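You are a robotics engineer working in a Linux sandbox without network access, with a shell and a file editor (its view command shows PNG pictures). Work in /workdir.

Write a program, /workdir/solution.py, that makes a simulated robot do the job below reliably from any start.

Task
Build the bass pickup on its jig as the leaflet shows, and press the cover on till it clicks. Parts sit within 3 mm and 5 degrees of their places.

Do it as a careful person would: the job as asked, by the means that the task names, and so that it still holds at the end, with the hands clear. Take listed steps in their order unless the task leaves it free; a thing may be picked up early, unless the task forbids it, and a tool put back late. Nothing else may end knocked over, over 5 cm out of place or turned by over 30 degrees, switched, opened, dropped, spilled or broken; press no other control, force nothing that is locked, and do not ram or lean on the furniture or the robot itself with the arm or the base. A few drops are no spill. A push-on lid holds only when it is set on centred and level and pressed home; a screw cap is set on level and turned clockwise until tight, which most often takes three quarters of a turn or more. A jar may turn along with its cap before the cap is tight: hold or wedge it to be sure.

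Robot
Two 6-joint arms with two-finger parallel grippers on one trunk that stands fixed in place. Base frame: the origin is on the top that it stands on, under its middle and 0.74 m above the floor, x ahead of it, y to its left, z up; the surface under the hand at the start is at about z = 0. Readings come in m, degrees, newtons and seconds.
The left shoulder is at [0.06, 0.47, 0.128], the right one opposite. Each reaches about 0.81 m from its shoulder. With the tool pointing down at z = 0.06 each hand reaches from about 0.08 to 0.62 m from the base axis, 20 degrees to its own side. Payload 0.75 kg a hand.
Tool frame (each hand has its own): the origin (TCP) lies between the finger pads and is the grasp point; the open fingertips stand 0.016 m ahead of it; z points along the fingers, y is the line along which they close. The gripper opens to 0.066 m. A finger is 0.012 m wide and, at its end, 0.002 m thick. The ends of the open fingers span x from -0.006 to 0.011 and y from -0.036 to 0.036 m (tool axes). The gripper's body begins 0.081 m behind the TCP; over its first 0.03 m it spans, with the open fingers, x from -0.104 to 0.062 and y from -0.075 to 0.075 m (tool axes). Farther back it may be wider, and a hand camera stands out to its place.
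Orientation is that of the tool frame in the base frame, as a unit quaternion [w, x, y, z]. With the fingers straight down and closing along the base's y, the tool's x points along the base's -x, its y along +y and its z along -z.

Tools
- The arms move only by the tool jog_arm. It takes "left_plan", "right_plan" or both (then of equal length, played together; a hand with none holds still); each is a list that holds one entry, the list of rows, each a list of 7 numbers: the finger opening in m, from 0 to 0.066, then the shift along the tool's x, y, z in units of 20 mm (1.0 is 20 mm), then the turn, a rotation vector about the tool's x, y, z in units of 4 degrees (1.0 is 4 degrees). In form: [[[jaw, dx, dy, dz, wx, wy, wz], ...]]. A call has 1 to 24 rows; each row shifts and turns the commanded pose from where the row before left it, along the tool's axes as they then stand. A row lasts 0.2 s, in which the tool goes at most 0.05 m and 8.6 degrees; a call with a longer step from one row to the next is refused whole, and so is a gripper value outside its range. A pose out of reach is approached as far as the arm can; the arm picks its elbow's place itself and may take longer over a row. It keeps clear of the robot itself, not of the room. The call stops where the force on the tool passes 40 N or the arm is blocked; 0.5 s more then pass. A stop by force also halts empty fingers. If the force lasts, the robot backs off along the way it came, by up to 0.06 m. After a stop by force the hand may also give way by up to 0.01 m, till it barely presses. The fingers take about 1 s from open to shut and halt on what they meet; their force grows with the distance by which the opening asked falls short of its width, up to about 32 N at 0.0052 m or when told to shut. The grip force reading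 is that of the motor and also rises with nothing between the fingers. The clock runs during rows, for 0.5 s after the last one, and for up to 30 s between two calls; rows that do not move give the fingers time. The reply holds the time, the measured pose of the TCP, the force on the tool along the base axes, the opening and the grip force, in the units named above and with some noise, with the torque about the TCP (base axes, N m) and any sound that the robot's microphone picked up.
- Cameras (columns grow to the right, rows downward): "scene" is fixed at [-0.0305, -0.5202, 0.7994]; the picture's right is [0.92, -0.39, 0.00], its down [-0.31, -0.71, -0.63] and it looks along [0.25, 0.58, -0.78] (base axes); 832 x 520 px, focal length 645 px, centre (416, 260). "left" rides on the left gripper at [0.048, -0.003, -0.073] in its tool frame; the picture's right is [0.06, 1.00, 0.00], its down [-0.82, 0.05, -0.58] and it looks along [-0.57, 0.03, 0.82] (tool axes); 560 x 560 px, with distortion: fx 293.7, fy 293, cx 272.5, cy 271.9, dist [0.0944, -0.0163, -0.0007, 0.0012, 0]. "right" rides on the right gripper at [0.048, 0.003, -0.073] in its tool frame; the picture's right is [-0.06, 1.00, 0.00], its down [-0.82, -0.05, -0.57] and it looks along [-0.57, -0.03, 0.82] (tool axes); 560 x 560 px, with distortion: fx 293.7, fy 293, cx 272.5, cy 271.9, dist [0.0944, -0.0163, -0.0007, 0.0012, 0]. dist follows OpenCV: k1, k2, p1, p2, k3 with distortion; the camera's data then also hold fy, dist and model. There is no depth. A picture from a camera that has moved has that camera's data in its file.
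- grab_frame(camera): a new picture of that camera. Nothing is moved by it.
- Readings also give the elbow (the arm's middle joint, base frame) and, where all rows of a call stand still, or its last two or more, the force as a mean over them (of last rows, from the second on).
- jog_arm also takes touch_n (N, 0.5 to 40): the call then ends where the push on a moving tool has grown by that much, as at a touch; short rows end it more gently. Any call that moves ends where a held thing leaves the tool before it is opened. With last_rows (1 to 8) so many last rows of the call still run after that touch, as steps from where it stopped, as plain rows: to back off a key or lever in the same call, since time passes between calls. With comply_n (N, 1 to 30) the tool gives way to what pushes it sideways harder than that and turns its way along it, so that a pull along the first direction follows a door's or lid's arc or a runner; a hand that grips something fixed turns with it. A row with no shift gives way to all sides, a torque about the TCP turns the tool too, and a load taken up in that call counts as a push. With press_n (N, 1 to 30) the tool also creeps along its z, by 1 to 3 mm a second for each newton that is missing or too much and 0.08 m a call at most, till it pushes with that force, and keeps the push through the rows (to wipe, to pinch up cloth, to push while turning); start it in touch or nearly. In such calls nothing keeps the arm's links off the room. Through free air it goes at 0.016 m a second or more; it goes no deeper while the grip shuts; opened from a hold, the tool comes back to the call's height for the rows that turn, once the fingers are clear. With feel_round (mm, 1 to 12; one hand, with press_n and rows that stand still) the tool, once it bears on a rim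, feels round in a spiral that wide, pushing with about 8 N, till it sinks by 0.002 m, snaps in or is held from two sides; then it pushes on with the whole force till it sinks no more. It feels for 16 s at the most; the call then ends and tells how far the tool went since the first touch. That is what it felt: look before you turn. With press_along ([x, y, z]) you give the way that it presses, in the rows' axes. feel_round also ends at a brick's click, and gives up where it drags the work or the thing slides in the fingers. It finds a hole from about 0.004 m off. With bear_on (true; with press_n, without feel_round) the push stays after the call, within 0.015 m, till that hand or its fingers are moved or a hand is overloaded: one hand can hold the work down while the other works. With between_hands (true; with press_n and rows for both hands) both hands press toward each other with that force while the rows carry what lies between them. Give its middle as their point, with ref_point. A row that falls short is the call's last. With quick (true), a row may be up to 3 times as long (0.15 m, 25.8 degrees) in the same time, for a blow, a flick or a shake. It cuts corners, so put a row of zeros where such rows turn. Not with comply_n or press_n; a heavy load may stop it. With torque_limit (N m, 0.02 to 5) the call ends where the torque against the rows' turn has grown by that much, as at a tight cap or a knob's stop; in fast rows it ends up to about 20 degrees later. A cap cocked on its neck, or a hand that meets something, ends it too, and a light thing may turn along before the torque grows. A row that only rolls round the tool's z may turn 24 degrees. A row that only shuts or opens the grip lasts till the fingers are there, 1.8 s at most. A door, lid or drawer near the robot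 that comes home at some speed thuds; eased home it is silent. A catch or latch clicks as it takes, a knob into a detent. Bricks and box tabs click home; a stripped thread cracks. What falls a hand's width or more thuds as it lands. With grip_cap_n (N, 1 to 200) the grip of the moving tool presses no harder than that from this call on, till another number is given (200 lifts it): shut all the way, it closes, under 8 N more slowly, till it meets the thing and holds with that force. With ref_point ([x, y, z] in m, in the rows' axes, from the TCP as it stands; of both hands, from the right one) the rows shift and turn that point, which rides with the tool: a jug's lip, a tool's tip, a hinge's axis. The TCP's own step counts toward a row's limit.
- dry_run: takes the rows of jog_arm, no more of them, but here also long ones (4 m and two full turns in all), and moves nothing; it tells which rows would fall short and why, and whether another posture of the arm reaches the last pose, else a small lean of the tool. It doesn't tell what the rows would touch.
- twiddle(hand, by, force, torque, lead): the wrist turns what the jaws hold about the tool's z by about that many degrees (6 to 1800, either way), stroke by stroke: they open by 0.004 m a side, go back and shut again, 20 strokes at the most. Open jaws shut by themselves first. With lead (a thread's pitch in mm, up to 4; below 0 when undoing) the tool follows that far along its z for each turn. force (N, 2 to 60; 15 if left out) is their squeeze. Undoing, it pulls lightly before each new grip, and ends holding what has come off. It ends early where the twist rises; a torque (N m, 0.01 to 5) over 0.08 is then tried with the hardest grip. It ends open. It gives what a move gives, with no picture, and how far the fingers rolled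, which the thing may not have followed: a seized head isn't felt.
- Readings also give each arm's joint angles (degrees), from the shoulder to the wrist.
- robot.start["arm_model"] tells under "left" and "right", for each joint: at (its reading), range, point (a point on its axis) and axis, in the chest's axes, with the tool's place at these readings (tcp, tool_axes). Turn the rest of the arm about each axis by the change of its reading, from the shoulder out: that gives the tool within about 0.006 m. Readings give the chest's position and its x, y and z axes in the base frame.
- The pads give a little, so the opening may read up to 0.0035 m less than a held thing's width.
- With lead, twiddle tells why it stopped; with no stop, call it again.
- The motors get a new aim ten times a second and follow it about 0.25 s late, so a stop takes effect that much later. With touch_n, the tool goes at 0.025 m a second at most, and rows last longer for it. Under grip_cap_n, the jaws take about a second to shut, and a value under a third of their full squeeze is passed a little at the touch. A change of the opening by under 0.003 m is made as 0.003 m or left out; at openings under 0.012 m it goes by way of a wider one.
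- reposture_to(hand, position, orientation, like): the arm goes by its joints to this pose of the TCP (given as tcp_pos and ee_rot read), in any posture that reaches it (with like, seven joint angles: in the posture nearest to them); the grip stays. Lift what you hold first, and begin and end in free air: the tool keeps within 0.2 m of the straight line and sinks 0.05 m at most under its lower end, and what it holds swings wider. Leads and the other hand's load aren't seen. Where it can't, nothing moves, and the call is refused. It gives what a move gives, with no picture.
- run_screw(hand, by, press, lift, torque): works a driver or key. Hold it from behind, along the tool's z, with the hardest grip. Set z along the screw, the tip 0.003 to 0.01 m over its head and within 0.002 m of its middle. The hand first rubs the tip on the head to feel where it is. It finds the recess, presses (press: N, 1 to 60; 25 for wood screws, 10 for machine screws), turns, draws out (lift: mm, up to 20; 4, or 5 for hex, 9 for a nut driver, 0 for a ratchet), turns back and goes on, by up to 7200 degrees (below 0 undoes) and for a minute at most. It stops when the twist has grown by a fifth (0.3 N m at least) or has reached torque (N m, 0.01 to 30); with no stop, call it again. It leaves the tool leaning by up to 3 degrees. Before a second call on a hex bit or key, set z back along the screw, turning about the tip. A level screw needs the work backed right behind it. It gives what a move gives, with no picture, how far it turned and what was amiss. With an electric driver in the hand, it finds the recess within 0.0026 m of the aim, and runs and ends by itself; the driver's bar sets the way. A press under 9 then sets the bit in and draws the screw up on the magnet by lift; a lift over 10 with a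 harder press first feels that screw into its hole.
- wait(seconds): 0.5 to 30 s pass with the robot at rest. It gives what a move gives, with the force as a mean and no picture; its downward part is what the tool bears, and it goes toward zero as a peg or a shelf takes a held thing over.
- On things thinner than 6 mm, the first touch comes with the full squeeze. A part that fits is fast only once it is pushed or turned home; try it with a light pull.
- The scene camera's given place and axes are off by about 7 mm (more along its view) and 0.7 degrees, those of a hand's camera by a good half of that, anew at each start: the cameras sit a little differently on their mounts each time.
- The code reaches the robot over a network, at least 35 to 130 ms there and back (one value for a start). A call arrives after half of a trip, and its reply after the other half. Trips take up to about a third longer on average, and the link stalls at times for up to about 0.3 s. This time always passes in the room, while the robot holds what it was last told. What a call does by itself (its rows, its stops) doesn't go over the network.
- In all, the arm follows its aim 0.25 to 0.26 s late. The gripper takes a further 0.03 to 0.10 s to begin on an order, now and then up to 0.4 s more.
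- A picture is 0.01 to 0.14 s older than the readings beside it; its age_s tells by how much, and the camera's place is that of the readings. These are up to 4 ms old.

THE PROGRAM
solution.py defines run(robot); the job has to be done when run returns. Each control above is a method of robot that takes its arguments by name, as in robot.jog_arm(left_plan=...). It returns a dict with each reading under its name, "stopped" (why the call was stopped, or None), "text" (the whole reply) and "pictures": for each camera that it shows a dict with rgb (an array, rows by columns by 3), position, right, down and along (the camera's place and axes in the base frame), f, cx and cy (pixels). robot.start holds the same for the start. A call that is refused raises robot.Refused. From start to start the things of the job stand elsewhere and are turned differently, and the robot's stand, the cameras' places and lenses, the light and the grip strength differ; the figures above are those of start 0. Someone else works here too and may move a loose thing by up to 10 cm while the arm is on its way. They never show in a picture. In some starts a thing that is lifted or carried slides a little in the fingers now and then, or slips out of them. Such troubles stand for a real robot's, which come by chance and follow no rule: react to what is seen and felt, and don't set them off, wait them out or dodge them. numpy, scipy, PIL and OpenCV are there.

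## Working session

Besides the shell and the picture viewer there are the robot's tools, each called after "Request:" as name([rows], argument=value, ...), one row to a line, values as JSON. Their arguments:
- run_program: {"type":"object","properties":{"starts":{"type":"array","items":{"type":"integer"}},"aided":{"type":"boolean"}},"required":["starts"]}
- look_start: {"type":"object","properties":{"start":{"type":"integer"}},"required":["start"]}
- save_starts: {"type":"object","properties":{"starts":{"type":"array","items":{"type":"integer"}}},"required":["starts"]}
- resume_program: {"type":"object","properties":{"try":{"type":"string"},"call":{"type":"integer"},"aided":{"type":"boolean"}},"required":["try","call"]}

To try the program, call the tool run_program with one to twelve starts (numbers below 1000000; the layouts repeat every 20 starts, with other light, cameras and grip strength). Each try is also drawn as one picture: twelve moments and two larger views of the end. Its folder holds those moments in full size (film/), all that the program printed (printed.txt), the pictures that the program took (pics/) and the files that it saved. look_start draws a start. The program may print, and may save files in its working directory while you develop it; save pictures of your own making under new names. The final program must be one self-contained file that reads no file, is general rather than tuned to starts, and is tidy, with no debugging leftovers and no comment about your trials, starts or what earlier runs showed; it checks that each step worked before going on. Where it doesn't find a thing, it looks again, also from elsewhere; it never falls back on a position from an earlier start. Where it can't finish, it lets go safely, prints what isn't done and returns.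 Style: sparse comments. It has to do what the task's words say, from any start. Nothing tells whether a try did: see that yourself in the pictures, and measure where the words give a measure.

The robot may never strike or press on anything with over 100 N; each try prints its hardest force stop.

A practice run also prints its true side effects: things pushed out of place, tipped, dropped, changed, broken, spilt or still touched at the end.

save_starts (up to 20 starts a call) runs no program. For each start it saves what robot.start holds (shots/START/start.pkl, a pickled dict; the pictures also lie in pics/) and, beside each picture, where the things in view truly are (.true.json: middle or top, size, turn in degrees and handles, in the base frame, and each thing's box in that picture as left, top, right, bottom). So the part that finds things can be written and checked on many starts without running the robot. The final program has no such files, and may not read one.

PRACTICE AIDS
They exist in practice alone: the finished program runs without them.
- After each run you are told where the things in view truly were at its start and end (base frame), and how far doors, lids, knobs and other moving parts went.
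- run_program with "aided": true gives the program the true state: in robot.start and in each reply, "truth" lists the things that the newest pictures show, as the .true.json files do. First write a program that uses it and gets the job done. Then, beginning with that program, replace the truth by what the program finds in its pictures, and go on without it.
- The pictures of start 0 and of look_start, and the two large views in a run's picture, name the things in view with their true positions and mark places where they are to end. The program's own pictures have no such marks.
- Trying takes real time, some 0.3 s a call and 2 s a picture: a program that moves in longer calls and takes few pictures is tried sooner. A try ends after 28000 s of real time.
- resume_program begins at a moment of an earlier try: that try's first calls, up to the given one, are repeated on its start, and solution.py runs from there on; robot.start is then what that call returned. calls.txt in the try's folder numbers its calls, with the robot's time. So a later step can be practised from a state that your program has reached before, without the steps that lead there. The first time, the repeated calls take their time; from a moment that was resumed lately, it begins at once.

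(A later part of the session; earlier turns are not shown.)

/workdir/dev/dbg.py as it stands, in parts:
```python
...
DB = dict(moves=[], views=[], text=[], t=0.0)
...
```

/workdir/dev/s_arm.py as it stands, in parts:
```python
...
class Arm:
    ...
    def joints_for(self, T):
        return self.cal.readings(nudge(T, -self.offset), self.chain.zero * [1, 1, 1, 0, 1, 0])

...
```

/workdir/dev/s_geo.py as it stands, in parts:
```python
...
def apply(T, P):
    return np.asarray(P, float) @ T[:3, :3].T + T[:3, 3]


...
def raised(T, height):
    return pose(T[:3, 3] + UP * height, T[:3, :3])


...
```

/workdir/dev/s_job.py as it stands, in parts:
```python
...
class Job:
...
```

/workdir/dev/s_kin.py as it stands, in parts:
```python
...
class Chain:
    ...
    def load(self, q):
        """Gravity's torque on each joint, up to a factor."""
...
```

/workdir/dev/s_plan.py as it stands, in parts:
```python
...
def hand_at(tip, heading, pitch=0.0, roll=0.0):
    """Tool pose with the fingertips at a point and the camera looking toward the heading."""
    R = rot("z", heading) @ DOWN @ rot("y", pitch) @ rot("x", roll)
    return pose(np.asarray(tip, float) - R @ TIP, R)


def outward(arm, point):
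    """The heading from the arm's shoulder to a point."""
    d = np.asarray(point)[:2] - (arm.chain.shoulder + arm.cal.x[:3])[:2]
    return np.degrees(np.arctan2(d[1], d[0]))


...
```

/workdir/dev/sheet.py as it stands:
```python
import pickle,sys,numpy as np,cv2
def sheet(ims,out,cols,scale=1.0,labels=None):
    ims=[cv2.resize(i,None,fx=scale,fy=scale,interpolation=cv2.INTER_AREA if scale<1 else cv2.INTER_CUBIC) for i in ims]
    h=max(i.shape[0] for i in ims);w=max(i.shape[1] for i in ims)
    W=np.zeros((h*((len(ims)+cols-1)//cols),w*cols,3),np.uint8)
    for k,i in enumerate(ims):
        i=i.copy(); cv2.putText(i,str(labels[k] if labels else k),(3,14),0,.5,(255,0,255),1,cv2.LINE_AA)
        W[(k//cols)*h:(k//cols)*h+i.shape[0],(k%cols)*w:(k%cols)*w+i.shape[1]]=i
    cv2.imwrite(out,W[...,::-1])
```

```bash
cd /workdir/dev; cat s_find.py; cat s_fit.py
```

```text
from s_plan import *
# ---- finding things


def stripe_places(view):
    """Places where the middle of the jig's red stripe may be, the likeliest first."""
    r, g, b = np.moveaxis(view.img, 2, 0)
    red = ((r - g > 0.3 * r) & (np.abs(g - b) < 0.2 * r) & (r > 50) & (view.free > 0)).astype(np.uint8)
    count, labels = cv2.connectedComponents(cv2.morphologyEx(red, cv2.MORPH_CLOSE, np.ones((7, 7), np.uint8)))
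    places = []
    for k in range(1, count):
        uv = np.argwhere(labels == k)[:, ::-1]
        P = view.on_plane(uv, JIG_TOP)[:, :2].astype(np.float32)
        middle, sides, _ = cv2.minAreaRect(P)
        if len(uv) > 80 and min(sides) < 25 and 35 < np.ptp(P[:, 1]) < 200:
            hidden = max(140 - max(sides), 0) / 2
            places += [(-len(uv), middle[0], middle[1] + d) for d in ((-hidden, hidden) if hidden > 8 else (0,))]
    return [np.array(place[1:]) for place in sorted(places)[:5]]


def find_leaflet(views):
    guess = LEAFLET_PLACE
    fits = [fit(views, LEAFLET, guess, spread([15, 50, 0.5], [0.3, 1, 4]), 25, [(BOARD, pose())], nudge(guess, np.r_[0, y, 0, 0, 0, 0]))
            for y in (-80, -50, -20, 10, 40)]
    best = max(fits, key=lambda found: found.score)
    return best.T if best.score > 0.5 else nudge(guess, np.r_[-15, 0, 0, 0, 0, 0])


def unmasked(view, boxes, margin=1):
    """Where the picture is free of these boxes, each a pose with its low and high corner."""
    hidden = np.zeros_like(view.free)
    for T, low, high in boxes:
        grid = np.stack(np.meshgrid(*np.linspace(low, high, 5).T), -1).reshape(-1, 3)
        C = apply(inv(view.T) @ T, grid)
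        uv = np.clip(view.pixels(C[C[:, 2] > 10]), -5000, 5000).astype(np.int32)
        if len(uv) > 2:
            cv2.fillConvexPoly(hidden, cv2.convexHull(uv), 255)
    return view.free & ~cv2.dilate(hidden, np.ones((2 * margin + 1,) * 2, np.uint8))


class Chart:
    """The direction of edges at a given height, seen from above and averaged over views."""

    def __init__(self, views, masks, low, high, z, step):
        self.low, self.step = np.array(low, float), step
        X, Y = np.meshgrid(*(np.arange(a, b, step) for a, b in zip(low, high)), indexing="ij")
        self.P = np.dstack([X, Y, np.full_like(X, z, float)])
        self.field, self.weight = np.zeros(X.shape + (2,), np.float32), np.zeros(X.shape, np.float32)
        for view, mask in zip(views, masks):
            ray = (view.T[:3, 3] - self.P).astype(np.float32)
            far = np.linalg.norm(ray, axis=2)
            C = -ray @ view.T[:3, :3].astype(np.float32)
            uv = view.pixels(C).astype(np.float32)
            seen = (view.sample(mask, uv) > 250) & (C[..., 2] > 10)
            weight = cv2.erode(seen.astype(np.float32), np.ones((3, 3))) * (ray[..., 2] / far) ** 4 / np.maximum(far / 220, 1) ** 2
            shrink = step * view.f / (view.T[2, 3] - z)
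            img = view.sample(cv2.GaussianBlur(view.img, (0, 0), 0.4 * shrink), uv)
            gx, gy = (cv2.Sobel(img, -1, *d, scale=1 / 8) for d in ((0, 1), (1, 0)))
            xx, yy, xy = ((a * b).sum(2) for a, b in ((gx, gx), (gy, gy), (gx, gy)))
            level = (1.5 + 0.02 * img.mean(2)) ** 2
            self.field += np.dstack([xx - yy, 2 * xy]) * (weight / (xx + yy + level))[..., None]
            self.weight += weight
        self.field /= self.weight[..., None] + 0.08

    def scores(self, outline, yaw):
        """How well the edges (rows of x, y, their direction and weight) match at each place."""
        xy = outline[:, :2] @ rot("z", yaw)[:2, :2].T / self.step
        n = int(np.abs(xy).max()) + 2
        normal = 2 * (outline[:, 2] + np.radians(yaw + 90))
        total = 0
        for k, wave in enumerate((np.cos, np.sin)):
            kernel = np.zeros((2 * n + 1, 2 * n + 1), np.float32)
            np.add.at(kernel, tuple(np.round(xy + n).astype(int).T), wave(normal) * outline[:, 3])
            total = total + cv2.filter2D(self.field[..., k], -1, kernel, borderType=cv2.BORDER_CONSTANT)
        return total / outline[outline[:, 3] > 0, 3].sum()

    def peaks(self, outline, yaws, allowed, least, apart):
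        stack = np.array([self.scores(outline, yaw) for yaw in yaws])
        best = stack.max(0) * allowed
        top = (best > least) & (best >= cv2.dilate(best, np.ones((int(apart / self.step) | 1,) * 2)))
        return [(float(best[i, j]), self.P[i, j], yaws[stack[:, i, j].argmax()]) for i, j in np.argwhere(top)]


def outline_of(shape, above):
    D = shape.data[shape.data[:, 2] > above]
    return np.c_[D[:, :2], np.arctan2(D[:, 4], D[:, 3]), np.ones(len(D))]


def box_outline(hx, hy):
    """A long box, whose sides must not go on beyond its ends."""
    s = Shape(1.0)
    s.rect((0, 0, 0), hx, hy)
    beyond = [(x, i * (hy + d), np.pi / 2, -1) for x in (-hx, hx) for i in (-1, 1) for d in np.arange(3, 3 + hy / 2)]
    return np.vstack([outline_of(s, -1), beyond])


# Ways to lie: kind, turn, height of the middle and of the outline, the outline, the chart's step, the yaws, the least match
LIES = [("cover", np.eye(3), 9.6, 19.2, outline_of(COVER, 19), 2.0, np.arange(0, 180, 5), 0.25),
        ("baseplate", np.eye(3), 3.45, 6.6, outline_of(PLATE, 1), 2.0, np.arange(0, 180, 4), 0.25),
        ("coil", np.eye(3), 6.15, 12.3, outline_of(COIL, 12), 1.5, np.arange(0, 180, 4), 0.25),
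        ("coil", rot("y", 90), 10.9, 21.8, box_outline(6.1, 39), 1.5, np.arange(0, 180, 4), 0.3),
        ("magnet", np.eye(3), 2.4, 4.75, box_outline(5.5, 34), 1.5, np.arange(0, 180, 4), 0.35),
        ("pole", np.eye(3), 10.0, 19.6, outline_of(POLE, 19), 0.8, [0], 0.36),
        ("pole", rot("x", 90), 4.75, 7.5, box_outline(3.2, 10), 1.0, np.arange(0, 180, 12), 0.54)]
COUNTS = {"baseplate": 1, "magnet": 1, "coil": 2, "pole": 8, "cover": 1}
LEVELS = (0.0, BOARD_TOP, 20.55, JIG_TOP)
MARKS = [(pose((-37.4, 0, JIG_TOP)), (-5, -71, 0), (5, 71, 1))]
MARKS += [(T, (*-(half + r), -8), (*(half + r), 0)) for T, half, r in FITTINGS]


def blockers(parts, but=None):
    return [(BOARD, pose())] + [(part.shape, part.T) for part in parts if part is not but]


def best_views(views, point):
    def appeal(view):
        ray = view.T[:3, 3] - point
        return view.clear(view.project(point)) * ray[2] ** 2 / np.linalg.norm(ray) ** 3

    return [view for view in sorted(views, key=appeal)[-3:] if appeal(view) > 0.25 * max(map(appeal, views))]


def measure(views, part, others, reach=6.0, doubt=4.0):
    """Fits a part's pose: resting level where it is thought to be, or else tipped."""
    def attempt(prior, start=None):
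        return fit(views, part.shape, part.T, prior, reach, others, start)

    views = best_views(views, part.centre)
    level = np.abs(part.T[2, :3]).max() > 0.999
    best = attempt(spread([doubt, doubt, 0.25], [0.25, 0.25, 2 * doubt]) if level else spread([doubt, doubt, 1.5], [2, 2, 2 * doubt]))
    if part.kind != "pole" and best.score < 0.8:
        for tip in ((0, 0), (12, 0), (-12, 0), (0, 12), (0, -12)):
            R = turn(np.radians([*tip, 0]))
            found = attempt(spread(6, 9), pose(part.centre + R @ (part.T[:3, 3] - part.centre), R @ part.T[:3, :3]))
            best = found if found.score > best.score + (0.1 if level else 0.02) else best
    for view in views:  #DBG
        note_item(view, part.shape, best.T)  #DBG
    return best


def colour_fits(views, part):
    """Whether the part's top is lighter than a hole, as dark as the magnet, or as red as a coil's winding."""
    F, half = part.stance()
    P = apply(F, [(0, y, 2 * half[2]) for y in np.linspace(-0.7, 0.7, 9) * half[1]])
    colours = [np.median(view.sample(view.img, view.project(P)[None])[0], 0) / np.median(view.img[view.free > 0]) for view in views]
    if not colours:
        return False
    r, g, b = np.median(colours, 0)
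    part.colour = np.array([r, g, b])  #DBG
    if part.kind == "pole":
        return np.max(colours, 0)[2] > 0.62
    return max(r, g, b) < 0.95 if part.kind == "magnet" else part.kind != "coil" or part.upright or r > 1.45 * g


def overlap(a, b):
    F, half = b.stance()
    return (np.abs(apply(inv(F), a.centre) - UP * half[2]) < half + [3, 3, 1]).all()


def detect(views, known, scenery, low=(-210, -400), high=(280, 330), levels=LEVELS[:2]):
    """Parts that the views show besides the known ones."""
    found = []
    for kind, R, middle, top, outline, step, yaws, least in LIES:
        have = [part for part in known + found if part.kind == kind]
        if kind != "pole" and sum(part.score > 0.7 for part in have) >= COUNTS[kind]:
            continue
        masks = [unmasked(view, scenery + MARKS + [part.box for part in known + found]) for view in views]
        peaks = []
        for level in levels:
            chart = Chart(views, masks, low, high, level + top, step)
            allowed = (ground(chart.P) == level).astype(np.uint8)
            for hole in RACK_HOLES if level == BOARD_TOP and kind == "pole" else ():
                cv2.circle(allowed, np.round((hole - low) / step).astype(int)[::-1].tolist(), 2, 1, -1)
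            allowed = cv2.dilate(allowed, np.ones((5, 5), np.uint8))
            peaks += [(*peak, level) for peak in chart.peaks(outline, yaws, allowed, least, 9 if kind == "pole" else 25)]
        for match, at, yaw, level in sorted(peaks, key=lambda peak: -peak[0])[:24 if kind == "pole" else 6]:
            part = Part(kind, pose(np.r_[at[:2], level + middle], rot("z", yaw) @ R) @ pose(-UP * Part.SIZES[kind][2]))
            if not any(overlap(part, other) for other in known + found):
                fitted = measure(views, part, blockers(known + found))
                part.T, part.score, part.match = fitted.T, fitted.score, match
                if fitted.score > 0.5 and colour_fits(best_views(views, part.centre), part) and not any(overlap(part, other) for other in known + found):
                    found.append(part)
    return found
from s_geo import *
# ---- shapes

ANY, LIGHT, DARK = (0, 0, 0), (0.58, 0.58, 0.58), (-0.58, -0.58, -0.58)
RED, WARM, COOL = (0.6, -0.9, -0.5), (1.0, 0.0, -1.0), (-1.0, 0.0, 1.0)


class Shape:
    """Edge samples of a thing: point, inward normal of its outline, the two faces, inner colour."""

    def __init__(self, step=2.0, convex=False):
        self.step, self.convex, self.rows, self.boxes, self.rods = step, convex, [], [], []

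    def add(self, P, T, A, B, tint, weight=1.0):
        n = len(P)
        cols = [np.broadcast_to(np.asarray(v, float), (n, 3)) for v in (P, T, A, B, tint)]
        self.rows.append(np.hstack(cols + [np.full((n, 1), weight)]))
        self.data = np.vstack(self.rows)

    def line(self, a, b, A, B, tint=ANY, weight=1.0, count=None):
        a, b = np.array(a, float), np.array(b, float)
        n = count or max(1, round(np.linalg.norm(b - a) / self.step))
        self.add(a + np.outer((np.arange(n) + 0.5) / n, b - a), unit(b - a), A, B, tint, weight)

    def arc(self, c, r, start, sweep, cap, side, tint, weight=1.0, count=None):
        n = count or max(2, round(r * np.radians(abs(sweep)) / self.step))
        a = np.radians(start + sweep * (np.arange(n) + 0.5) / n)
        out = np.c_[np.cos(a), np.sin(a), 0 * a]
        self.add(np.array(c) + r * out, cross(UP, out), cap * UP, side * out, tint, weight)

    def rect(self, c, hx, hy, r=0.0, cap=1, side=1, tint=ANY, weight=1.0):
        c = np.array(c, float)
        for k in range(4):
            R = rot("z", 90 * k)
            u, v = (hx, hy) if k % 2 == 0 else (hy, hx)
            self.line(c + R @ [u, r - v, 0], c + R @ [u, v - r, 0], cap * UP, side * R[:, 0], tint, weight)
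            if r:
                self.arc(c + R @ [u - r, v - r, 0], r, 90 * k, 90, cap, side, tint, weight)

    def ring(self, c, r, count, cap=1, side=0, tint=ANY, weight=1.0):
        self.arc(c, r, 0, 360, cap, side, tint, weight, count)

    def solid(self, low, high):
        self.boxes.append((np.array(low, float), np.array(high, float)))

    def seen_from(self, eye):
        """Samples that face the eye, given in the thing's own frame."""
        rows = [self.data]
        for c, r, height, count in self.rods:
            flat = (eye - c) * [1, 1, 0]
            far = np.linalg.norm(flat)
            if far > 1.5 * r:
                for sign in (-1, 1):
                    n = turn(UP * sign * np.arccos(r / far)) @ unit(flat)
                    P = c + r * n + np.outer((np.arange(count) + 0.5) / count, UP * height)
                    rows.append(np.c_[P, np.tile(np.r_[UP, unit(flat), unit(flat), ANY, 1.0], (count, 1))])
        D = np.vstack(rows)
        ray = unit(eye - D[:, :3])
        facing = np.maximum((ray * D[:, 6:9]).sum(1), (ray * D[:, 9:12]).sum(1)) > 0.08
        return D[facing if self.convex else facing & ~self.hides(D[:, :3], eye)]

    def hides(self, P, eye, margin=-0.3):
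        hidden = np.zeros(len(P), bool)
        d = eye - P
        d = np.where(np.abs(d) < 1e-9, 1e-9, d)
        for low, high in self.boxes:
            a, b = (low - margin - P) / d, (high + margin - P) / d
            hidden |= np.maximum(np.minimum(a, b).max(1), 0) < np.minimum(np.maximum(a, b).min(1), 1)
        return hidden


# ---- pictures

class View:
    """A picture with its distortion taken out. T is the camera's pose in the board frame."""

    def __init__(self, pic):
        rgb = np.asarray(pic["rgb"], np.uint8)
        self.f, self.c = float(pic["f"]), np.array([pic["cx"], pic["cy"]], float)
        self.free = np.full(rgb.shape[:2], 255, np.uint8)
        if pic.get("dist") is not None:
            K = np.array([[self.f, 0, self.c[0]], [0, pic.get("fy", self.f), self.c[1]], [0, 0, 1]])
            flat = np.array([[self.f, 0, self.c[0]], [0, self.f, self.c[1]], [0, 0, 1]])
            maps = cv2.initUndistortRectifyMap(K, np.array(pic["dist"], float), None, flat, rgb.shape[1::-1], cv2.CV_32FC1)
            rgb = cv2.remap(rgb, *maps, cv2.INTER_CUBIC, borderMode=cv2.BORDER_REPLICATE)
            self.free = cv2.remap(self.free, *maps, cv2.INTER_NEAREST)
        self.free = cv2.erode(self.free, np.ones((5, 5), np.uint8), borderValue=0)
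        self.rgb = rgb
        self.img = cv2.GaussianBlur(rgb.astype(np.float32), (0, 0), 0.6)
        u, _, v = np.linalg.svd(np.array([pic["right"], pic["down"], pic["along"]], float).T)
        self.read = pose(np.array(pic["position"]) * 1000.0, u @ v)
        self.T = self.read.copy()

    def pixels(self, C):
        return C[..., :2] / np.maximum(C[..., 2:], 1e-3) * self.f + self.c

    def project(self, P):
        return self.pixels(apply(inv(self.T), P))

    def rays(self, uv):
        uv = np.asarray(uv, float)
        return np.concatenate([(uv - self.c) / self.f, np.ones(uv.shape[:-1] + (1,))], -1) @ self.T[:3, :3].T

    def on_plane(self, uv, z):
        d = self.rays(uv)
        return self.T[:3, 3] + d * ((z - self.T[2, 3]) / np.minimum(d[..., 2:], -1e-3))

    def sample(self, image, uv):
        uv = np.asarray(uv, np.float32)
        return cv2.remap(image, uv[..., 0], uv[..., 1], cv2.INTER_LINEAR)

    def clear(self, uv):
        u, v = np.moveaxis(np.clip(np.nan_to_num(uv) + 0.5, 0, np.array(self.free.shape[::-1]) - 1).astype(int), -1, 0)
        return self.free[v, u] > 0


class Edges:
    """The picture's edges found across the outline of a shape at pose T."""

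    def __init__(self, view, shape, T, reach, blockers=()):
        eye = view.T[:3, 3]
        D = shape.seen_from(apply(inv(T), eye))
        P = apply(T, D[:, :3])
        keep = apply(inv(view.T), P)[:, 2] > 15
        for other, at in blockers:
            keep &= ~other.hides(apply(inv(at), P), apply(inv(at), eye), 0.7)
        uv = view.project(P)
        keep &= view.clear(uv)
        D, P, uv = D[keep], P[keep], uv[keep]
        self.count, self.local, self.uv = len(D), D[:, :3], uv
        if not self.count:
            return
        along = unit(view.project(P + 0.1 * D[:, 3:6] @ T[:3, :3].T) - uv)
        self.n = n = np.c_[along[:, 1], -along[:, 0]]
        C = apply(inv(view.T), P)
        g = view.f / C[:, 2:] * np.c_[n, -(n * C[:, :2]).sum(1) / C[:, 2]] @ view.T[:3, :3].T
        self.J = np.c_[g, cross(P - T[:3, 3], g)]
        stride = max(1.0, reach / 16)
        s = np.arange(-np.ceil(reach / stride) - 2, np.ceil(reach / stride) + 2.1) * stride
        grid = uv[:, None] + s[None, :, None] * n[:, None]
        img = view.img if stride < 1.5 else cv2.GaussianBlur(view.img, (0, 0), stride / 2)
        colour = sum(view.sample(img, grid + k * along[:, None]) for k in (-1.5, 0, 1.5)) / 3
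        step = (colour[:, 2:] - colour[:, :-2]) / 2
        tint = D[:, 12:15]
        power = np.where(tint.any(1)[:, None], (step * tint[:, None]).sum(2), np.linalg.norm(step, axis=2))
        a, b, c = power[:, :-2], power[:, 1:-1], power[:, 2:]
        peak = (b > a) & (b >= c) & view.clear(grid[:, 2:-2])
        level = 2.0 + 0.02 * colour[:, 2:-2].mean(2)
        strength = np.where(peak, np.maximum(b, 0) ** 2 / (b ** 2 + level ** 2), 0)
        strength *= np.clip(b / np.maximum(power.max(1, keepdims=True), 1e-3) * 2.0, 0.3, 1)
        where = s[2:-2] + stride * 0.5 * (a - c) / np.minimum(a - 2 * b + c, -1e-6)
        best = np.argsort(-strength, 1)[:, :4]
        self.strength = np.take_along_axis(strength, best, 1)
        self.offset = np.clip(np.take_along_axis(where, best, 1), -99, 99)
        self.weight = D[:, 15]

    def match(self, d, sigma):
        """Weight and mean offset of the edges that agree with the nudge d."""
        r = self.offset - (self.J @ d)[:, None]
        w = self.strength * np.exp(-0.5 * (r / sigma) ** 2)
        total = w.sum(1)
        return total / (total + 0.15) * self.weight, (w * self.offset).sum(1) / (total + 1e-12)

    def agreement(self, sigma=1.0):
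        return (self.strength * np.exp(-0.5 * (self.offset / sigma) ** 2)).max(1)


class Fit:
    def __init__(self, T, info, score, count):
        self.T, self.info, self.score, self.count = T, info, score, count


def fit(views, shape, T, prior, reach=8.0, blockers=(), start=None):
    """Pose of a shape from its edges in one or more views, held near T by the prior."""
    views = views if isinstance(views, list) else [views]
    now = T if start is None else start
    while True:
        found = [e for e in (Edges(v, shape, now, reach, blockers) for v in views) if e.count]
        if not found:
            return Fit(T, np.zeros((6, 6)), 0.0, 0)
        d, pull = np.zeros(6), gap(T, now)
        for sigma in np.geomspace(max(reach * 0.6, 1.0), max(reach * 0.22, 0.6), 7):
            info, b = np.zeros((6, 6)), np.zeros(6)
            for e in found:
                w, offset = e.match(d, sigma)
                Jw = e.J * (w / (2.0 * sigma ** 2))[:, None]
                info += Jw.T @ e.J
                b += Jw.T @ offset
            d = np.linalg.solve(info + prior, b + prior @ pull)
        now = nudge(now, d)
        if reach <= 2.5:
            break
        reach = max(reach * 0.55, 2.5)
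    found = [e for e in (Edges(v, shape, now, 3.0, blockers) for v in views) if e.count]
    weight = sum(e.weight.sum() for e in found)
    score = sum(e.agreement() @ e.weight for e in found) / max(weight, 1e-6)
    return Fit(now, info, score, sum(e.count for e in found))
```

```bash
cd /workdir/dev; cat s_kin.py; cat dbg.py; cat rv.py; ./lg 23_65 0 999 NONE | head -30; ./lg 23_64 s 900
```

```text
from s_geo import *
# ---- kinematics


def swing(axis, a, b):
    """Angle about the axis that takes direction a to direction b."""
    return np.arctan2(axis @ cross(a, b), a @ b - (a @ axis) * (b @ axis))


class Chain:
    """Kinematics of one arm in the base frame."""

    def __init__(self, start, side):
        model = start["arm_model"][side]
        moving = [i for i, a in enumerate(model["axis"]) if np.any(a)]
        chest = np.array(start["chest position"])
        self.moving, self.zero = moving, np.radians(model["at"])[moving]
        self.range = np.radians(model["range"])[moving]
        self.points = (np.array(model["point"])[moving] + chest) * 1000.0
        self.axes = unit(np.array(model["axis"])[moving])
        u, _, v = np.linalg.svd(np.array(model["tool_axes"]).T)
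        self.tool = pose((np.array(model["tcp"]) + chest) * 1000.0, u @ v)
        self.shoulder = self.points[1]
        self.wrist = apply(inv(self.tool), self.points[4])

    def joints(self, q):
        """Tool pose, and each joint's axis and a point on it."""
        R, t, axes, points = np.eye(3), np.zeros(3), np.empty((6, 3)), np.empty((6, 3))
        for j, (a, p, d) in enumerate(zip(self.axes, self.points, q - self.zero)):
            axes[j], points[j] = R @ a, R @ p + t
            R = R @ turn(a * d)
            t = points[j] - R @ p
        return pose(t, R) @ self.tool, axes, points

    def forward(self, q):
        return self.joints(q)[0]

    def load(self, q):
        """Gravity's torque on each joint, up to a factor."""
        T, axes, points = self.joints(q)
        masses = ((points[2], 0.6, 2), (points[4], 0.5, 3), (apply(T, (0, 0, -105)), 0.7, 6))
        torque = np.zeros(6)
        for at, mass, carried_by in masses:
            torque[:carried_by] -= mass * (cross(at - points, UP) * axes).sum(1)[:carried_by] / 1000.0
        return torque

    def solve(self, T, near):
        """Joint angles of a tool pose, elbow up, or None where it is out of reach."""
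        a, p, d = self.axes, self.points, np.zeros(6)
        reach, upper, fore = apply(T, self.wrist) - p[1], p[2] - p[1], p[4] - p[2]
        bend = (reach @ reach - upper @ upper - fore @ fore) / (2 * np.linalg.norm(upper) * np.linalg.norm(fore))
        if abs(bend) > 0.995:
            return None
        now = swing(a[2], upper, fore)
        d[2] = np.sign(now) * np.arccos(bend) - now
        d[0] = swing(a[0], upper + fore, reach)
        R = turn(a[0] * d[0])
        d[1] = swing(a[1], upper + turn(a[2] * d[2]) @ fore, R.T @ reach)
        rest = (R @ turn(a[1] * d[1]) @ turn(a[2] * d[2])).T @ T[:3, :3] @ self.tool[:3, :3].T
        last, now = rest @ a[5], swing(a[4], a[3], a[5])
        d[4] = np.sign(now) * np.arccos(np.clip(a[3] @ last, -1, 1)) - now
        d[3] = swing(a[3], turn(a[4] * d[4]) @ a[5], last)
        rest = (turn(a[3] * d[3]) @ turn(a[4] * d[4])).T @ rest
        d[5] = swing(a[5], a[4], rest @ a[4])
        q = near + (self.zero + d - near + np.pi) % (2 * np.pi) - np.pi
        got, axes, points = self.joints(q)
        return q + np.linalg.lstsq(twists(axes, points, got[:3, 3]), gap(T, got), rcond=1e-5)[0]


def twists(axes, points, at):
    return np.vstack([cross(axes, at - points).T, axes.T])
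import numpy as np, cv2, pickle
np.set_printoptions(suppress=True, linewidth=200, precision=2)
DEG = np.array([1, 1, 1, 57.3, 57.3, 57.3])
DB = dict(moves=[], views=[], text=[], t=0.0)
def log(*a):
    s = "%6.1f " % DB["t"] + " ".join("%.2f" % x if isinstance(x, (float, np.floating)) else str(x) for x in a)
    DB["text"].append(s)
    if DB.get("echo"): print(s)
    else:
        with open("dbg.txt", "a") as f: f.write(s + "\n")
def note_move(arm, tag):
    r = arm.reply; DB["t"] = r.get("time", 0)
    DB["moves"].append(dict(side=arm.side, t=DB["t"], q=arm.q.copy(), cmd=arm.command.copy(), synced=arm.synced, tag=tag, width=arm.width, jaw=arm.jaw, force=r.get(arm.side + "_force"), mean=r.get(arm.side + "_mean force")))
    extra = [k for k in r if not k.startswith(("left", "right", "chest")) and k not in ("stopped", "time", "text", "pictures", "truth", "stops so far")]
    if extra: log("   reply:", [(k, r[k]) for k in extra])
def note_picture(arm, view):
    view.name = "v%d" % len(DB["views"])
    DB["views"].append(dict(side=arm.side, q=arm.q.copy(), width=arm.width, f=view.f, c=view.c, t=DB["t"], mount=arm.mount.copy(), T=None, items=[], jpg=cv2.imencode(".jpg", view.rgb, [1, 97, cv2.IMWRITE_JPEG_SAMPLING_FACTOR, cv2.IMWRITE_JPEG_SAMPLING_FACTOR_444])[1]))
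    view.note = DB["views"][-1]
def note_pose(view):
    view.note["T"] = view.T.copy(); view.note["free"] = cv2.imencode(".png", view.free)[1]
def note_item(view, shape, T):
    import sys
    G = sys.modules["s_shapes"].__dict__ if "s_shapes" in sys.modules else globals()
    if hasattr(view, "note"): view.note["items"].append(([k for k, v in G.items() if v is shape and k.isupper()][0], T.copy()))
def dump():
    pickle.dump(DB, open("db.pkl", "wb"))
import time as _time
class Timed:
    def __init__(self, robot): self.__dict__.update(robot=robot, spent={}, t0=_time.time())
    def __getattr__(self, name):
        f = getattr(self.robot, name)
        if name not in ("jog_arm", "grab_frame", "reposture_to", "wait", "dry_run"): return f
        def g(*a, **k):
            t = _time.time()
            try: return f(*a, **k)
            finally: self.spent[name] = self.spent.get(name, 0) + _time.time() - t
        return g
    def report(self): log("REAL", round(_time.time() - self.t0), {k: round(v) for k, v in self.spent.items()}, "cpu", round(_time.process_time()))
"""view loader for db.pkl"""
from s_arm import *
import s_shapes as SH, glob, sys
from sheet import sheet
from vis import draw, rectify
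def rundir(n):
    n=str(n).split('_'); return sorted(glob.glob('/workdir/runs/%03d_start%s'%(int(n[0]),n[1] if n[1:] else '*')))[0]
def loaddb(n): return pickle.load(open(rundir(n)+'/db.pkl','rb'))
def view(d,i):
    n=d['views'][i]; v=View(dict(rgb=cv2.imdecode(n['jpg'],1),f=n['f'],cx=n['c'][0],cy=n['c'][1],right=[1,0,0],down=[0,1,0],along=[0,0,1],position=[0,0,0]))
    if n['T'] is not None: v.T=n['T']; v.free=cv2.imdecode(n['free'],0)
    v.n=n; v.name='v%d'%i; v.mount=n['mount']; return v
def show(d,ids,cols=3,S=1,crop=None,over=True,out='/workdir/dev/a.png'):
    ims=[]
    for i in ids:
        v=view(d,i); im=draw(v,[(getattr(SH,k),T) for k,T in v.n['items']] if over else [],S)
        if crop: im=im[int(crop[2]*S):int(crop[3]*S),int(crop[0]*S):int(crop[1]*S)]
        ims.append(im)
    sheet(ims,out,cols,labels=list(ids))
if __name__=='__main__':
    a=sys.argv; o=dict(x.split('=') for x in a[2:] if '=' in x)
    show(loaddb(a[1]),[int(x) for x in a[2:] if '=' not in x],int(o.get('c',3)),float(o.get('s',1)),eval(o.get('crop','None')),int(o.get('o',1)))
   0.0 left fingers 0.93 [-6.7   4.68  8.94 -0.34 -0.21 -0.49]
   1.0 right fingers 0.99 [-0.02 -1.2   2.28  0.26  0.06  0.09]
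   1.9 Traceback (most recent call last):
   1.9 REAL 3 {'reposture_to': 2} cpu 1
  49.0 STOCK [('baseplate', [-45, 205, 24], '', 0.8), ('magnet', [30, 206, 24], '', 0.87), ('cover', [89, -253, 23], '', 0.91), ('pole', [-126, -157, 10], '', 0.79), ('pole', [-96, -249, 10], '', 0.77), ('pole', [-72, -56, 23], '', 0.74), ('pole', [-23, 121, 23], '', 0.71), ('pole', [-130, -133, 10], '', 0.69), ('pole', [206, 248, 10], '', 0.68), ('pole', [-3, -207, 23], '', 0.66), ('pole', [-74, -121, 23], '', 0.66), ('pole', [33, -182, 23], '', 0.63), ('coil', [151, 86, 10], '', 0.5)]
  49.0 PLAN 0 baseplate [-44.72 205.1   24.16] left 0.11 to [ 0.  0. 31.] hold [ -0.   0. -90.]
  94.9 PLAN 1 magnet [ 30.24 205.82  23.97] left 0.17 to [ 0.   0.  32.9] hold [ -0.   0. -90.]
 131.7 TROUBLE no coil can be taken
 139.4 TROUBLE no coil can be taken
 148.2 TROUBLE no coil can be taken
 160.7 TROUBLE no coil can be taken
 168.8 TROUBLE no coil can be taken
 181.4 TROUBLE no coil can be taken
 191.5 TROUBLE no coil can be taken
 202.2 REAL 370 {'reposture_to': 2, 'jog_arm': 227, 'grab_frame': 45} cpu 90
```

```bash
cd /workdir/dev; tail -20 ../runs/023_start65/dbg.txt; cat ../runs/023_start65/calls.txt | cut -c1-200; ls ../runs/023_start65 ../runs/023_start65/pics; cat ../runs/023_start65/printed.txt; cat t6.py; cat lay.py; ./lg 23_64 0 50 NONE | grep -v settle
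```

```text
   0.0 left fingers 0.93 [-6.7   4.68  8.94 -0.34 -0.21 -0.49]
   1.0 right fingers 0.99 [-0.02 -1.2   2.28  0.26  0.06  0.09]
   1.9 Traceback (most recent call last):
  File "solution.py", line 1811, in run
    stage()
    ~~~~~^^
  File "solution.py", line 1771, in work
    self.begin()
    ~~~~~~~~~~^^
  File "solution.py", line 1760, in begin
    idle.move(raised(idle.pose, 20), hand_at(at, outward(idle, at)))
    ~~~~~~~~~^^^^^^^^^^^^^^^^^^^^^^^^^^^^^^^^^^^^^^^^^^^^^^^^^^^^^^^
  File "solution.py", line 717, in move
    raise Trouble("a pose is out of reach")
<run_path>.Trouble: a pose is out of reach

   1.9 REAL 3 {'reposture_to': 2} cpu 1
1 1.0 s reposture_to
2 1.9 s reposture_to
../runs/023_start65:
calls.txt
db.pkl
dbg.txt
film
film.png
pics
printed.txt
solution.py

../runs/023_start65/pics:
000_left.json
000_left.png
000_right.json
000_right.png
000_scene.json
000_scene.png
Stopped: a pose is out of reach
Not done: 1 of 1 baseplate not in place, 1 of 1 magnet not in place, 2 of 2 coil not in place, 8 of 8 pole not in place, 1 of 1 cover not in place, cover not clicked on
from t5 import *
for r in (sys.argv[1:] or RUNS):
    V,T,j=load(r); L=find_leaflet(V); t=time.time()
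    if r=='15_27': V=V[:1]+V[6:]
    known=[Part(k,pose(RESTS[k])) for k in RESTS]
    for p in known: f=measure(V,p,blockers([])); p.T,p.score=f.T,f.score
    F=detect(V,known,[(L,*LEAFLET.boxes[0])]+standins(j)); print(r,'%.0fs'%(time.time()-t),)
    used=[]; good=[];bad=[]
    for p in F:
        m=[u for u in T if u['name']==NAME[p.kind] and np.linalg.norm(u['c']-p.centre)<8]
        tag='%s%s %.2f/%.2f'%(p.kind[:3],'' if p.upright else '_',p.match,p.score)+(str(p.colour) if p.kind=='pole' else '')
        if m: used.append(m[0])
        if m and p.upright and p.score>.57 and (p.kind!='pole' or p.colour[2]>.95): pass
        elif m: good.append(tag+' e%.1f'%np.linalg.norm(m[0]['c']-p.centre)+(' t%.0f/%d'%(np.degrees(np.arccos(np.abs(p.T[2,:3]).max())),m[0]['tilt']) if p.kind=='cover' else ''))
        else: bad.append(tag+str(np.round(p.centre).astype(int)))
    print('  ok',' | '.join(good)); print('  false',' | '.join(bad)); print('  missed',[(u['name'],u['c'],u['tilt']) for u in T if u['name'] in('pole piece','pickup coil','pickup cover') and not any(u is x for x in used)])
import json,glob,numpy as np,cv2
def things(s):
    out=[]
    for f in sorted(glob.glob('/workdir/shots/%d/pics/000_*.true.json'%s)):
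        for t in json.load(open(f))['things']:
            if not any(o['name']==t['name'] and np.allclose(o['centre'],t['centre'],atol=1e-4) for o in out): out.append(t)
    return out
if __name__=='__main__':
    from sheet import sheet
    ims=[]
    for s in range(20):
        T=things(s); im=np.full((330,480,3),255,np.uint8); k=0.48
        P=lambda x,y:(int(240-y*k),int(300-x*k))
        for t in [t for t in T if 'size' in t and 'yaw' in t]:
            c=np.array(t['centre'])*1000; sz=np.array(t['size'])*1000; a=np.radians(t['yaw']); n=t['name']
            R=np.array([[np.cos(a),-np.sin(a)],[np.sin(a),np.cos(a)]])
            pts=np.array([P(*(c[:2]+R@(sz[:2]/2*[i,j]))) for i,j in((1,1),(1,-1),(-1,-1),(-1,1))])
            col={'pole piece':(0,0,255),'pickup coil':(200,120,0),'pickup cover':(0,0,0)}.get(n,(150,150,150))
            if t['tilt']>5: col=(255,0,0)
            cv2.polylines(im,[pts],True,col,1)
        for y in(470,-470): cv2.circle(im,P(60,y),30,(0,160,0),1)
        cv2.circle(im,P(0,0),3,(0,160,0),1)
        ims.append(im)
        print(s,sum(t['name']=='pole piece' for t in T),sum(t['name']=='pickup coil' for t in T),sum(t['name']=='pickup cover' for t in T),sorted({t['name'] for t in T if not t['name'].startswith(('pickup','pole','bar','bass'))}))
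    sheet(ims[:12],'a.png',4); sheet(ims[12:],'b.png',4,labels=list(range(12,20)))
   0.0 left fingers 0.98 [-2.67 -2.96  0.28 -0.23 -0.22 -0.45]
   1.0 right fingers 0.97 [-2.8  -2.71 -4.87  0.03  0.14  0.36]
  11.7 right fingers 0.96 [-0.    0.17  0.02  0.06 -0.    0.07]
  11.7   look right v0 0.95 100 [-1.37  5.54  5.18 -1.72 -0.2  -4.47]
  11.7   look right v0 0.88 594 [-7.56  0.76 -1.22 -0.26 -2.33 -0.13]
  14.7   look right v1 0.90 488 [ 0.75  2.02 -0.95 -0.09  0.06 -0.04]
  16.6   look right v2 0.86 383 [-0.57 -0.96 -1.62 -0.2  -0.08  0.08]
  19.1   look right v3 0.83 693 [-0.24 -1.67 -0.79  0.24 -0.09  0.13]
  21.0   look right v4 0.79 1020 [-0.36  0.01  0.33 -0.13 -0.08  0.03]
  23.4   look right v5 0.86 348 [ 0.89 -0.4  -0.22 -0.11 -0.12  0.07]
  25.9   look right v6 0.71 626 [ 0.01 -0.42  0.15  0.08 -0.08  0.11]
  29.0   look right v7 0.58 117 [ 0.56 -0.47 -0.26 -0.09 -0.05 -0.06]
  36.0 left fingers 0.96 [ 0.1  -0.11  0.09 -0.04 -0.1  -0.04]
  36.0   look left v8 0.97 100 [-4.5  -3.97  1.29  1.29 -1.32 -2.39]
  36.0   look left v8 0.89 715 [ 3.51 -0.08 -0.93 -0.06  1.03  0.05]
  39.3   look left v9 0.87 570 [ 0.87  2.12  0.4  -0.12  0.13 -0.05]
  41.5   look left v10 0.83 556 [ 0.37  2.85 -2.07 -0.29 -0.04 -0.09]
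  44.0   look left v11 0.83 369 [ 1.34  1.02  0.97  0.01 -0.2   0.09]
  46.9   look left v12 0.81 755 [ 0.11 -0.17 -0.34 -0.06 -0.03 -0.03]
  49.0   look left v13 0.93 183 [ 1.37  0.11  0.86 -0.07 -0.21 -0.  ]
  49.0   see baseplate 0.80 518 [ 0.17 -0.29 -0.29  0.11  0.07  0.09]
  49.0   see magnet 0.87 282 [-0.36  0.42  0.57 -0.01  0.03  0.3 ]
  49.0 STOCK [('baseplate', [-45, 205, 24], '', 0.8), ('magnet', [30, 206, 24], '', 0.87), ('cover', [89, -253, 23], '', 0.91), ('pole', [-126, -157, 
  49.0 PLAN 0 baseplate [-44.72 205.1   24.16] left 0.11 to [ 0.  0. 31.] hold [ -0.   0. -90.]
```

Request:
save_starts(starts=[65])

```text
shots/65: start.pkl, pics/000_scene.true.json, pics/000_right.true.json, pics/000_left.true.json
```

```bash
cd /workdir/dev; python - <<'E'
import pickle,numpy as np
np.set_printoptions(suppress=True,precision=3,linewidth=200)
for s in range(20):
    d=pickle.load(open('/workdir/shots/%d/start.pkl'%s,'rb'))
    print(s,d['left_tcp_pos'],d['right_tcp_pos'],d['left_joint angles'],d['chest position'])
E
python rv.py 23_64 9 10 11 12 13 8 c=3
```

```text
0 [0.3278, 0.1313, 0.2254] [0.3298, -0.1221, 0.2247] [51.7, 15.4, 0.0, 70.1, 0.0, 95.8, 51.4] [-0.0001, -0.0, 0.1279]
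1 [0.3368, 0.1045, 0.2242] [0.3559, -0.2182, 0.2261] [52.9, 21.6, 0.0, 61.0, 0.1, 98.8, 52.5] [0.0, -0.0, 0.128]
2 [0.3197, 0.1507, 0.2695] [0.3366, -0.1023, 0.2242] [50.9, 12.3, 0.0, 65.9, 0.0, 103.0, 50.7] [0.0002, -0.0001, 0.128]
3 [0.2862, 0.0388, 0.2679] [0.3117, -0.1662, 0.2833] [62.3, 34.5, 0.0, 30.6, 0.0, 116.1, 61.9] [0.0, -0.0001, 0.1279]
4 [0.3293, 0.1276, 0.2249] [0.3159, -0.1568, 0.226] [51.8, 16.3, 0.0, 68.8, 0.0, 96.2, 51.5] [0.0001, 0.0001, 0.128]
5 [0.3962, 0.4688, 0.2951] [0.3172, -0.3627, 0.3015] [0.2, -2.3, 0.0, 79.8, 0.0, 103.7, 0.3] [0.0, -0.0002, 0.128]
6 [0.2874, 0.0138, 0.2237] [0.3028, -0.2893, 0.344] [63.5, 37.3, 0.0, 34.7, 0.1, 109.4, 63.1] [0.0001, 0.0, 0.1278]
7 [0.3452, 0.0704, 0.2237] [0.4261, -0.3334, 0.226] [54.5, 30.5, 0.0, 46.6, 0.0, 104.3, 54.0] [-0.0001, -0.0, 0.1279]
8 [0.3487, 0.0533, 0.2236] [0.3203, -0.269, 0.2817] [55.3, 36.1, 0.0, 36.8, 0.0, 108.4, 55.0] [-0.0002, -0.0001, 0.128]
9 [0.3947, 0.4715, 0.2023] [0.2627, -0.3252, 0.3551] [-0.2, -3.7, 0.0, 99.3, 0.0, 85.5, -0.3] [0.0001, -0.0002, 0.128]
10 [0.3952, 0.4696, 0.2431] [0.3948, -0.4169, 0.2504] [0.2, -3.8, 0.0, 91.6, -0.1, 93.4, -0.3] [0.0, -0.0, 0.128]
11 [0.3513, 0.0342, 0.224] [0.3234, -0.3348, 0.2271] [56.2, 48.2, 0.0, 13.9, 0.0, 119.2, 55.8] [0.0001, 0.0001, 0.1279]
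12 [0.3944, 0.4688, 0.2023] [0.2572, -0.3915, 0.3222] [0.3, -3.7, 0.0, 99.3, -0.1, 85.5, -0.3] [-0.0001, -0.0001, 0.1282]
13 [0.2889, -0.0002, 0.2265] [0.2843, -0.3077, 0.3425] [64.1, 44.8, 0.0, 20.0, 0.0, 115.9, 63.6] [0.0, 0.0002, 0.1281]
14 [0.3959, 0.472, 0.2777] [0.3891, -0.388, 0.2842] [-0.3, -3.0, 0.0, 84.1, 0.1, 100.1, -0.3] [0.0001, -0.0002, 0.1279]
15 [0.3508, 0.0376, 0.2257] [0.3071, -0.1733, 0.2499] [56.1, 43.6, 0.0, 22.6, 0.0, 114.7, 55.6] [-0.0, 0.0, 0.1281]
16 [0.3504, 0.0439, 0.2237] [0.2751, -0.2228, 0.3133] [55.8, 40.3, 0.0, 29.3, 0.0, 111.8, 55.3] [0.0001, 0.0001, 0.128]
17 [0.3514, 0.0329, 0.221] [0.3368, -0.3354, 0.2573] [56.3, 48.7, 0.0, 13.7, 0.0, 119.2, 55.9] [0.0001, -0.0001, 0.1279]
18 [0.3418, 0.0902, 0.2546] [0.3627, -0.2065, 0.2256] [53.4, 27.3, 0.0, 45.8, 0.0, 108.3, 53.1] [0.0, -0.0001, 0.1281]
19 [0.3243, 0.1394, 0.225] [0.3296, -0.1229, 0.2254] [51.3, 13.6, 0.0, 72.8, 0.1, 94.9, 51.0] [-0.0001, -0.0, 0.1281]
```

View /workdir/dev/a.png

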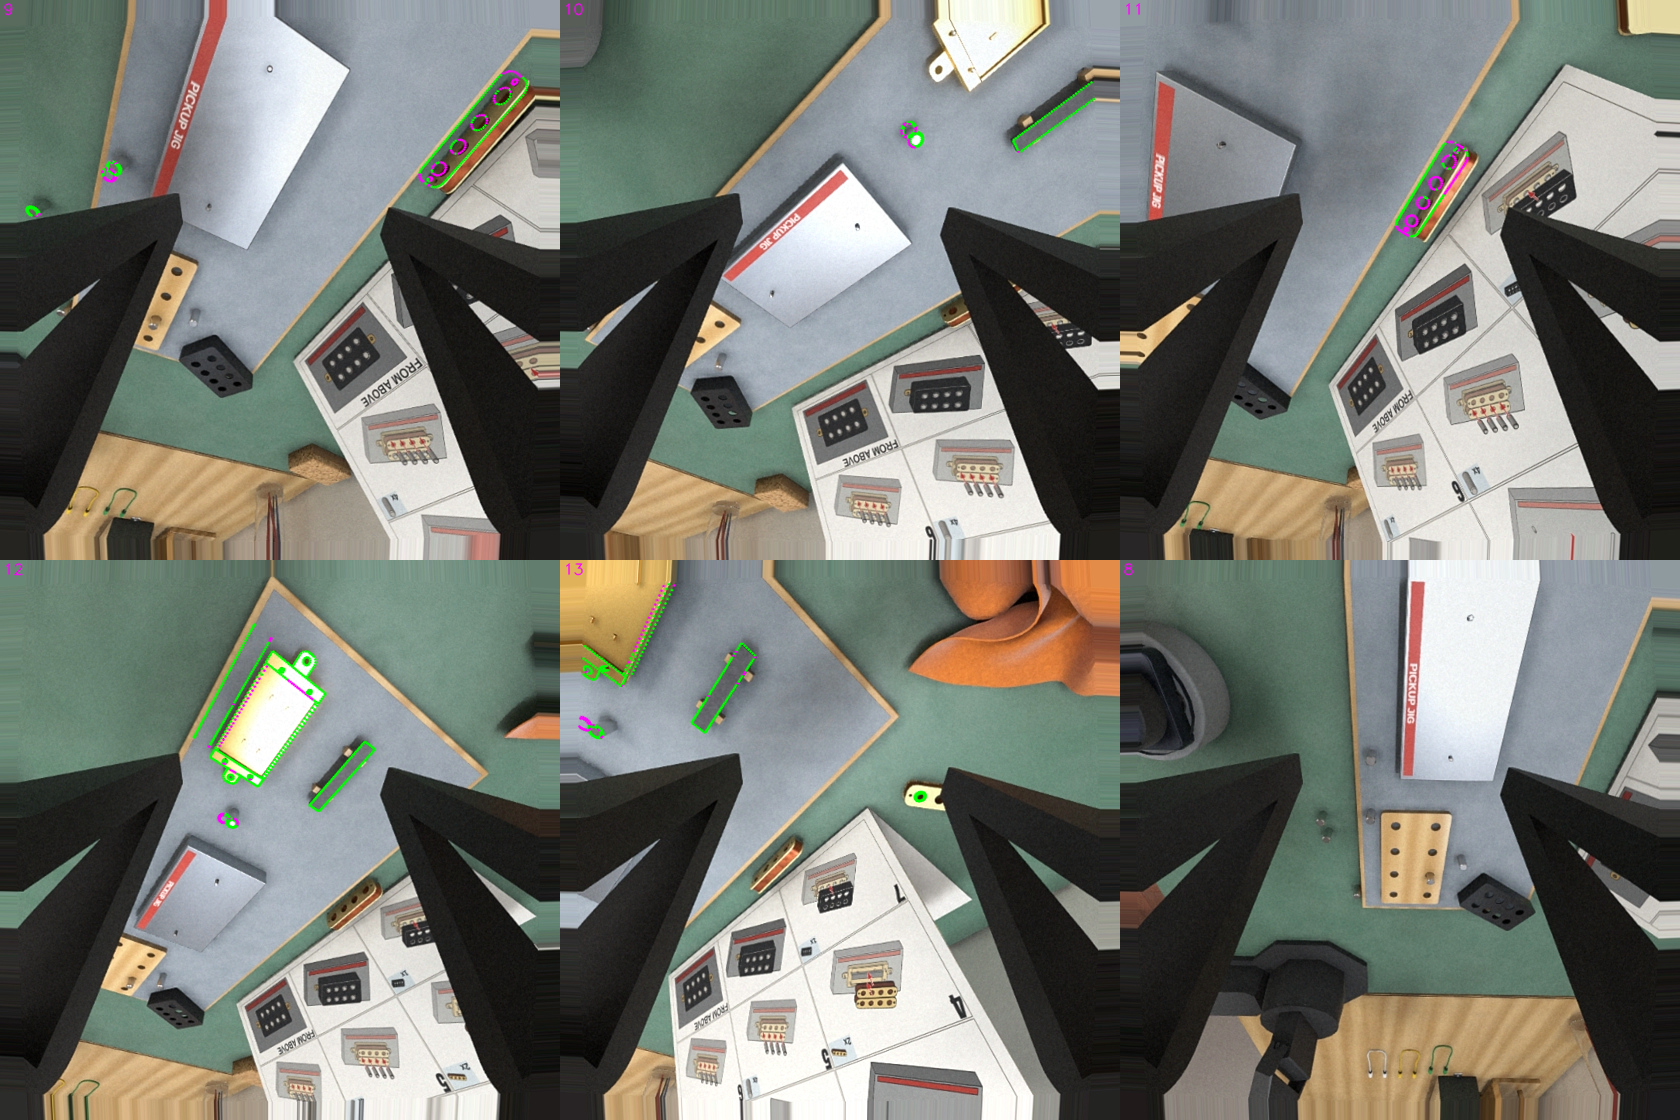

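```bash
cd /workdir/dev; cat > t14.py <<'E'
from s_job import *
import pickle,sys
DB['echo']=True
for s in sys.argv[1:]:
    d=pickle.load(open('/workdir/shots/%s/start.pkl'%s,'rb'))
    class R: start=d
    job=Job(R)
    for a in job.arms:
        T=a.pose; at = a.chain.shoulder * [1, 0.9, 0] + [260, 0, 230]
        print(s,a.side,T[:3,3],np.degrees(a.q),[a.joints_for(P) is not None for P in (T,raised(T,20),hand_at(at,outward(a,at)))], np.linalg.norm(apply(T,a.chain.wrist)-a.chain.shoulder))
E
python t14.py 65 5 11 17 13
```

```text
65 left [287.7  -0.9 223.6] [ 64.15  46.61  17.2    0.12 117.64  63.7 ] [True, False, True] 605.0253976179408
65 right [ 320.5 -350.1  298. ] [ 24.72 -11.72  89.42  -0.01 103.36  24.55] [True, True, True] 470.28017359212157
5 left [396.2 468.8 295.1] [  0.16  -2.25  79.8    0.   103.76   0.24] [True, True, True] 500.5726908611594
5 right [ 317.2 -362.7  301.5] [ 22.73 -13.09  90.08  -0.05 104.07  22.56] [True, True, True] 468.02139518943966
11 left [351.65  34.73 224.18] [ 56.2  48.2  13.9   0.  119.2  55.8] [False, False, True] 605.6618796190303
11 right [ 323.4 -334.8  227.1] [ 27.14 -11.31 102.63   0.03  89.74  26.99] [True, True, True] 423.21084802593674
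17 left [351.45  33.15 220.52] [ 56.3  48.7  13.7   0.  119.2  55.9] [False, False, True] 605.7297686662871
17 right [ 336.8 -335.4  257.3] [25.95 -8.92 94.43  0.   95.55 25.8 ] [True, True, True] 453.0605977894368
13 left [288.9  -0.2 226.5] [ 64.05  45.39  18.98   0.06 116.42  63.68] [True, False, True] 604.4924340255266
13 right [ 284.3 -307.7  342.5] [ 35.88 -11.2   80.05  -0.04 112.07  35.71] [True, True, True] 499.8442435612246
```

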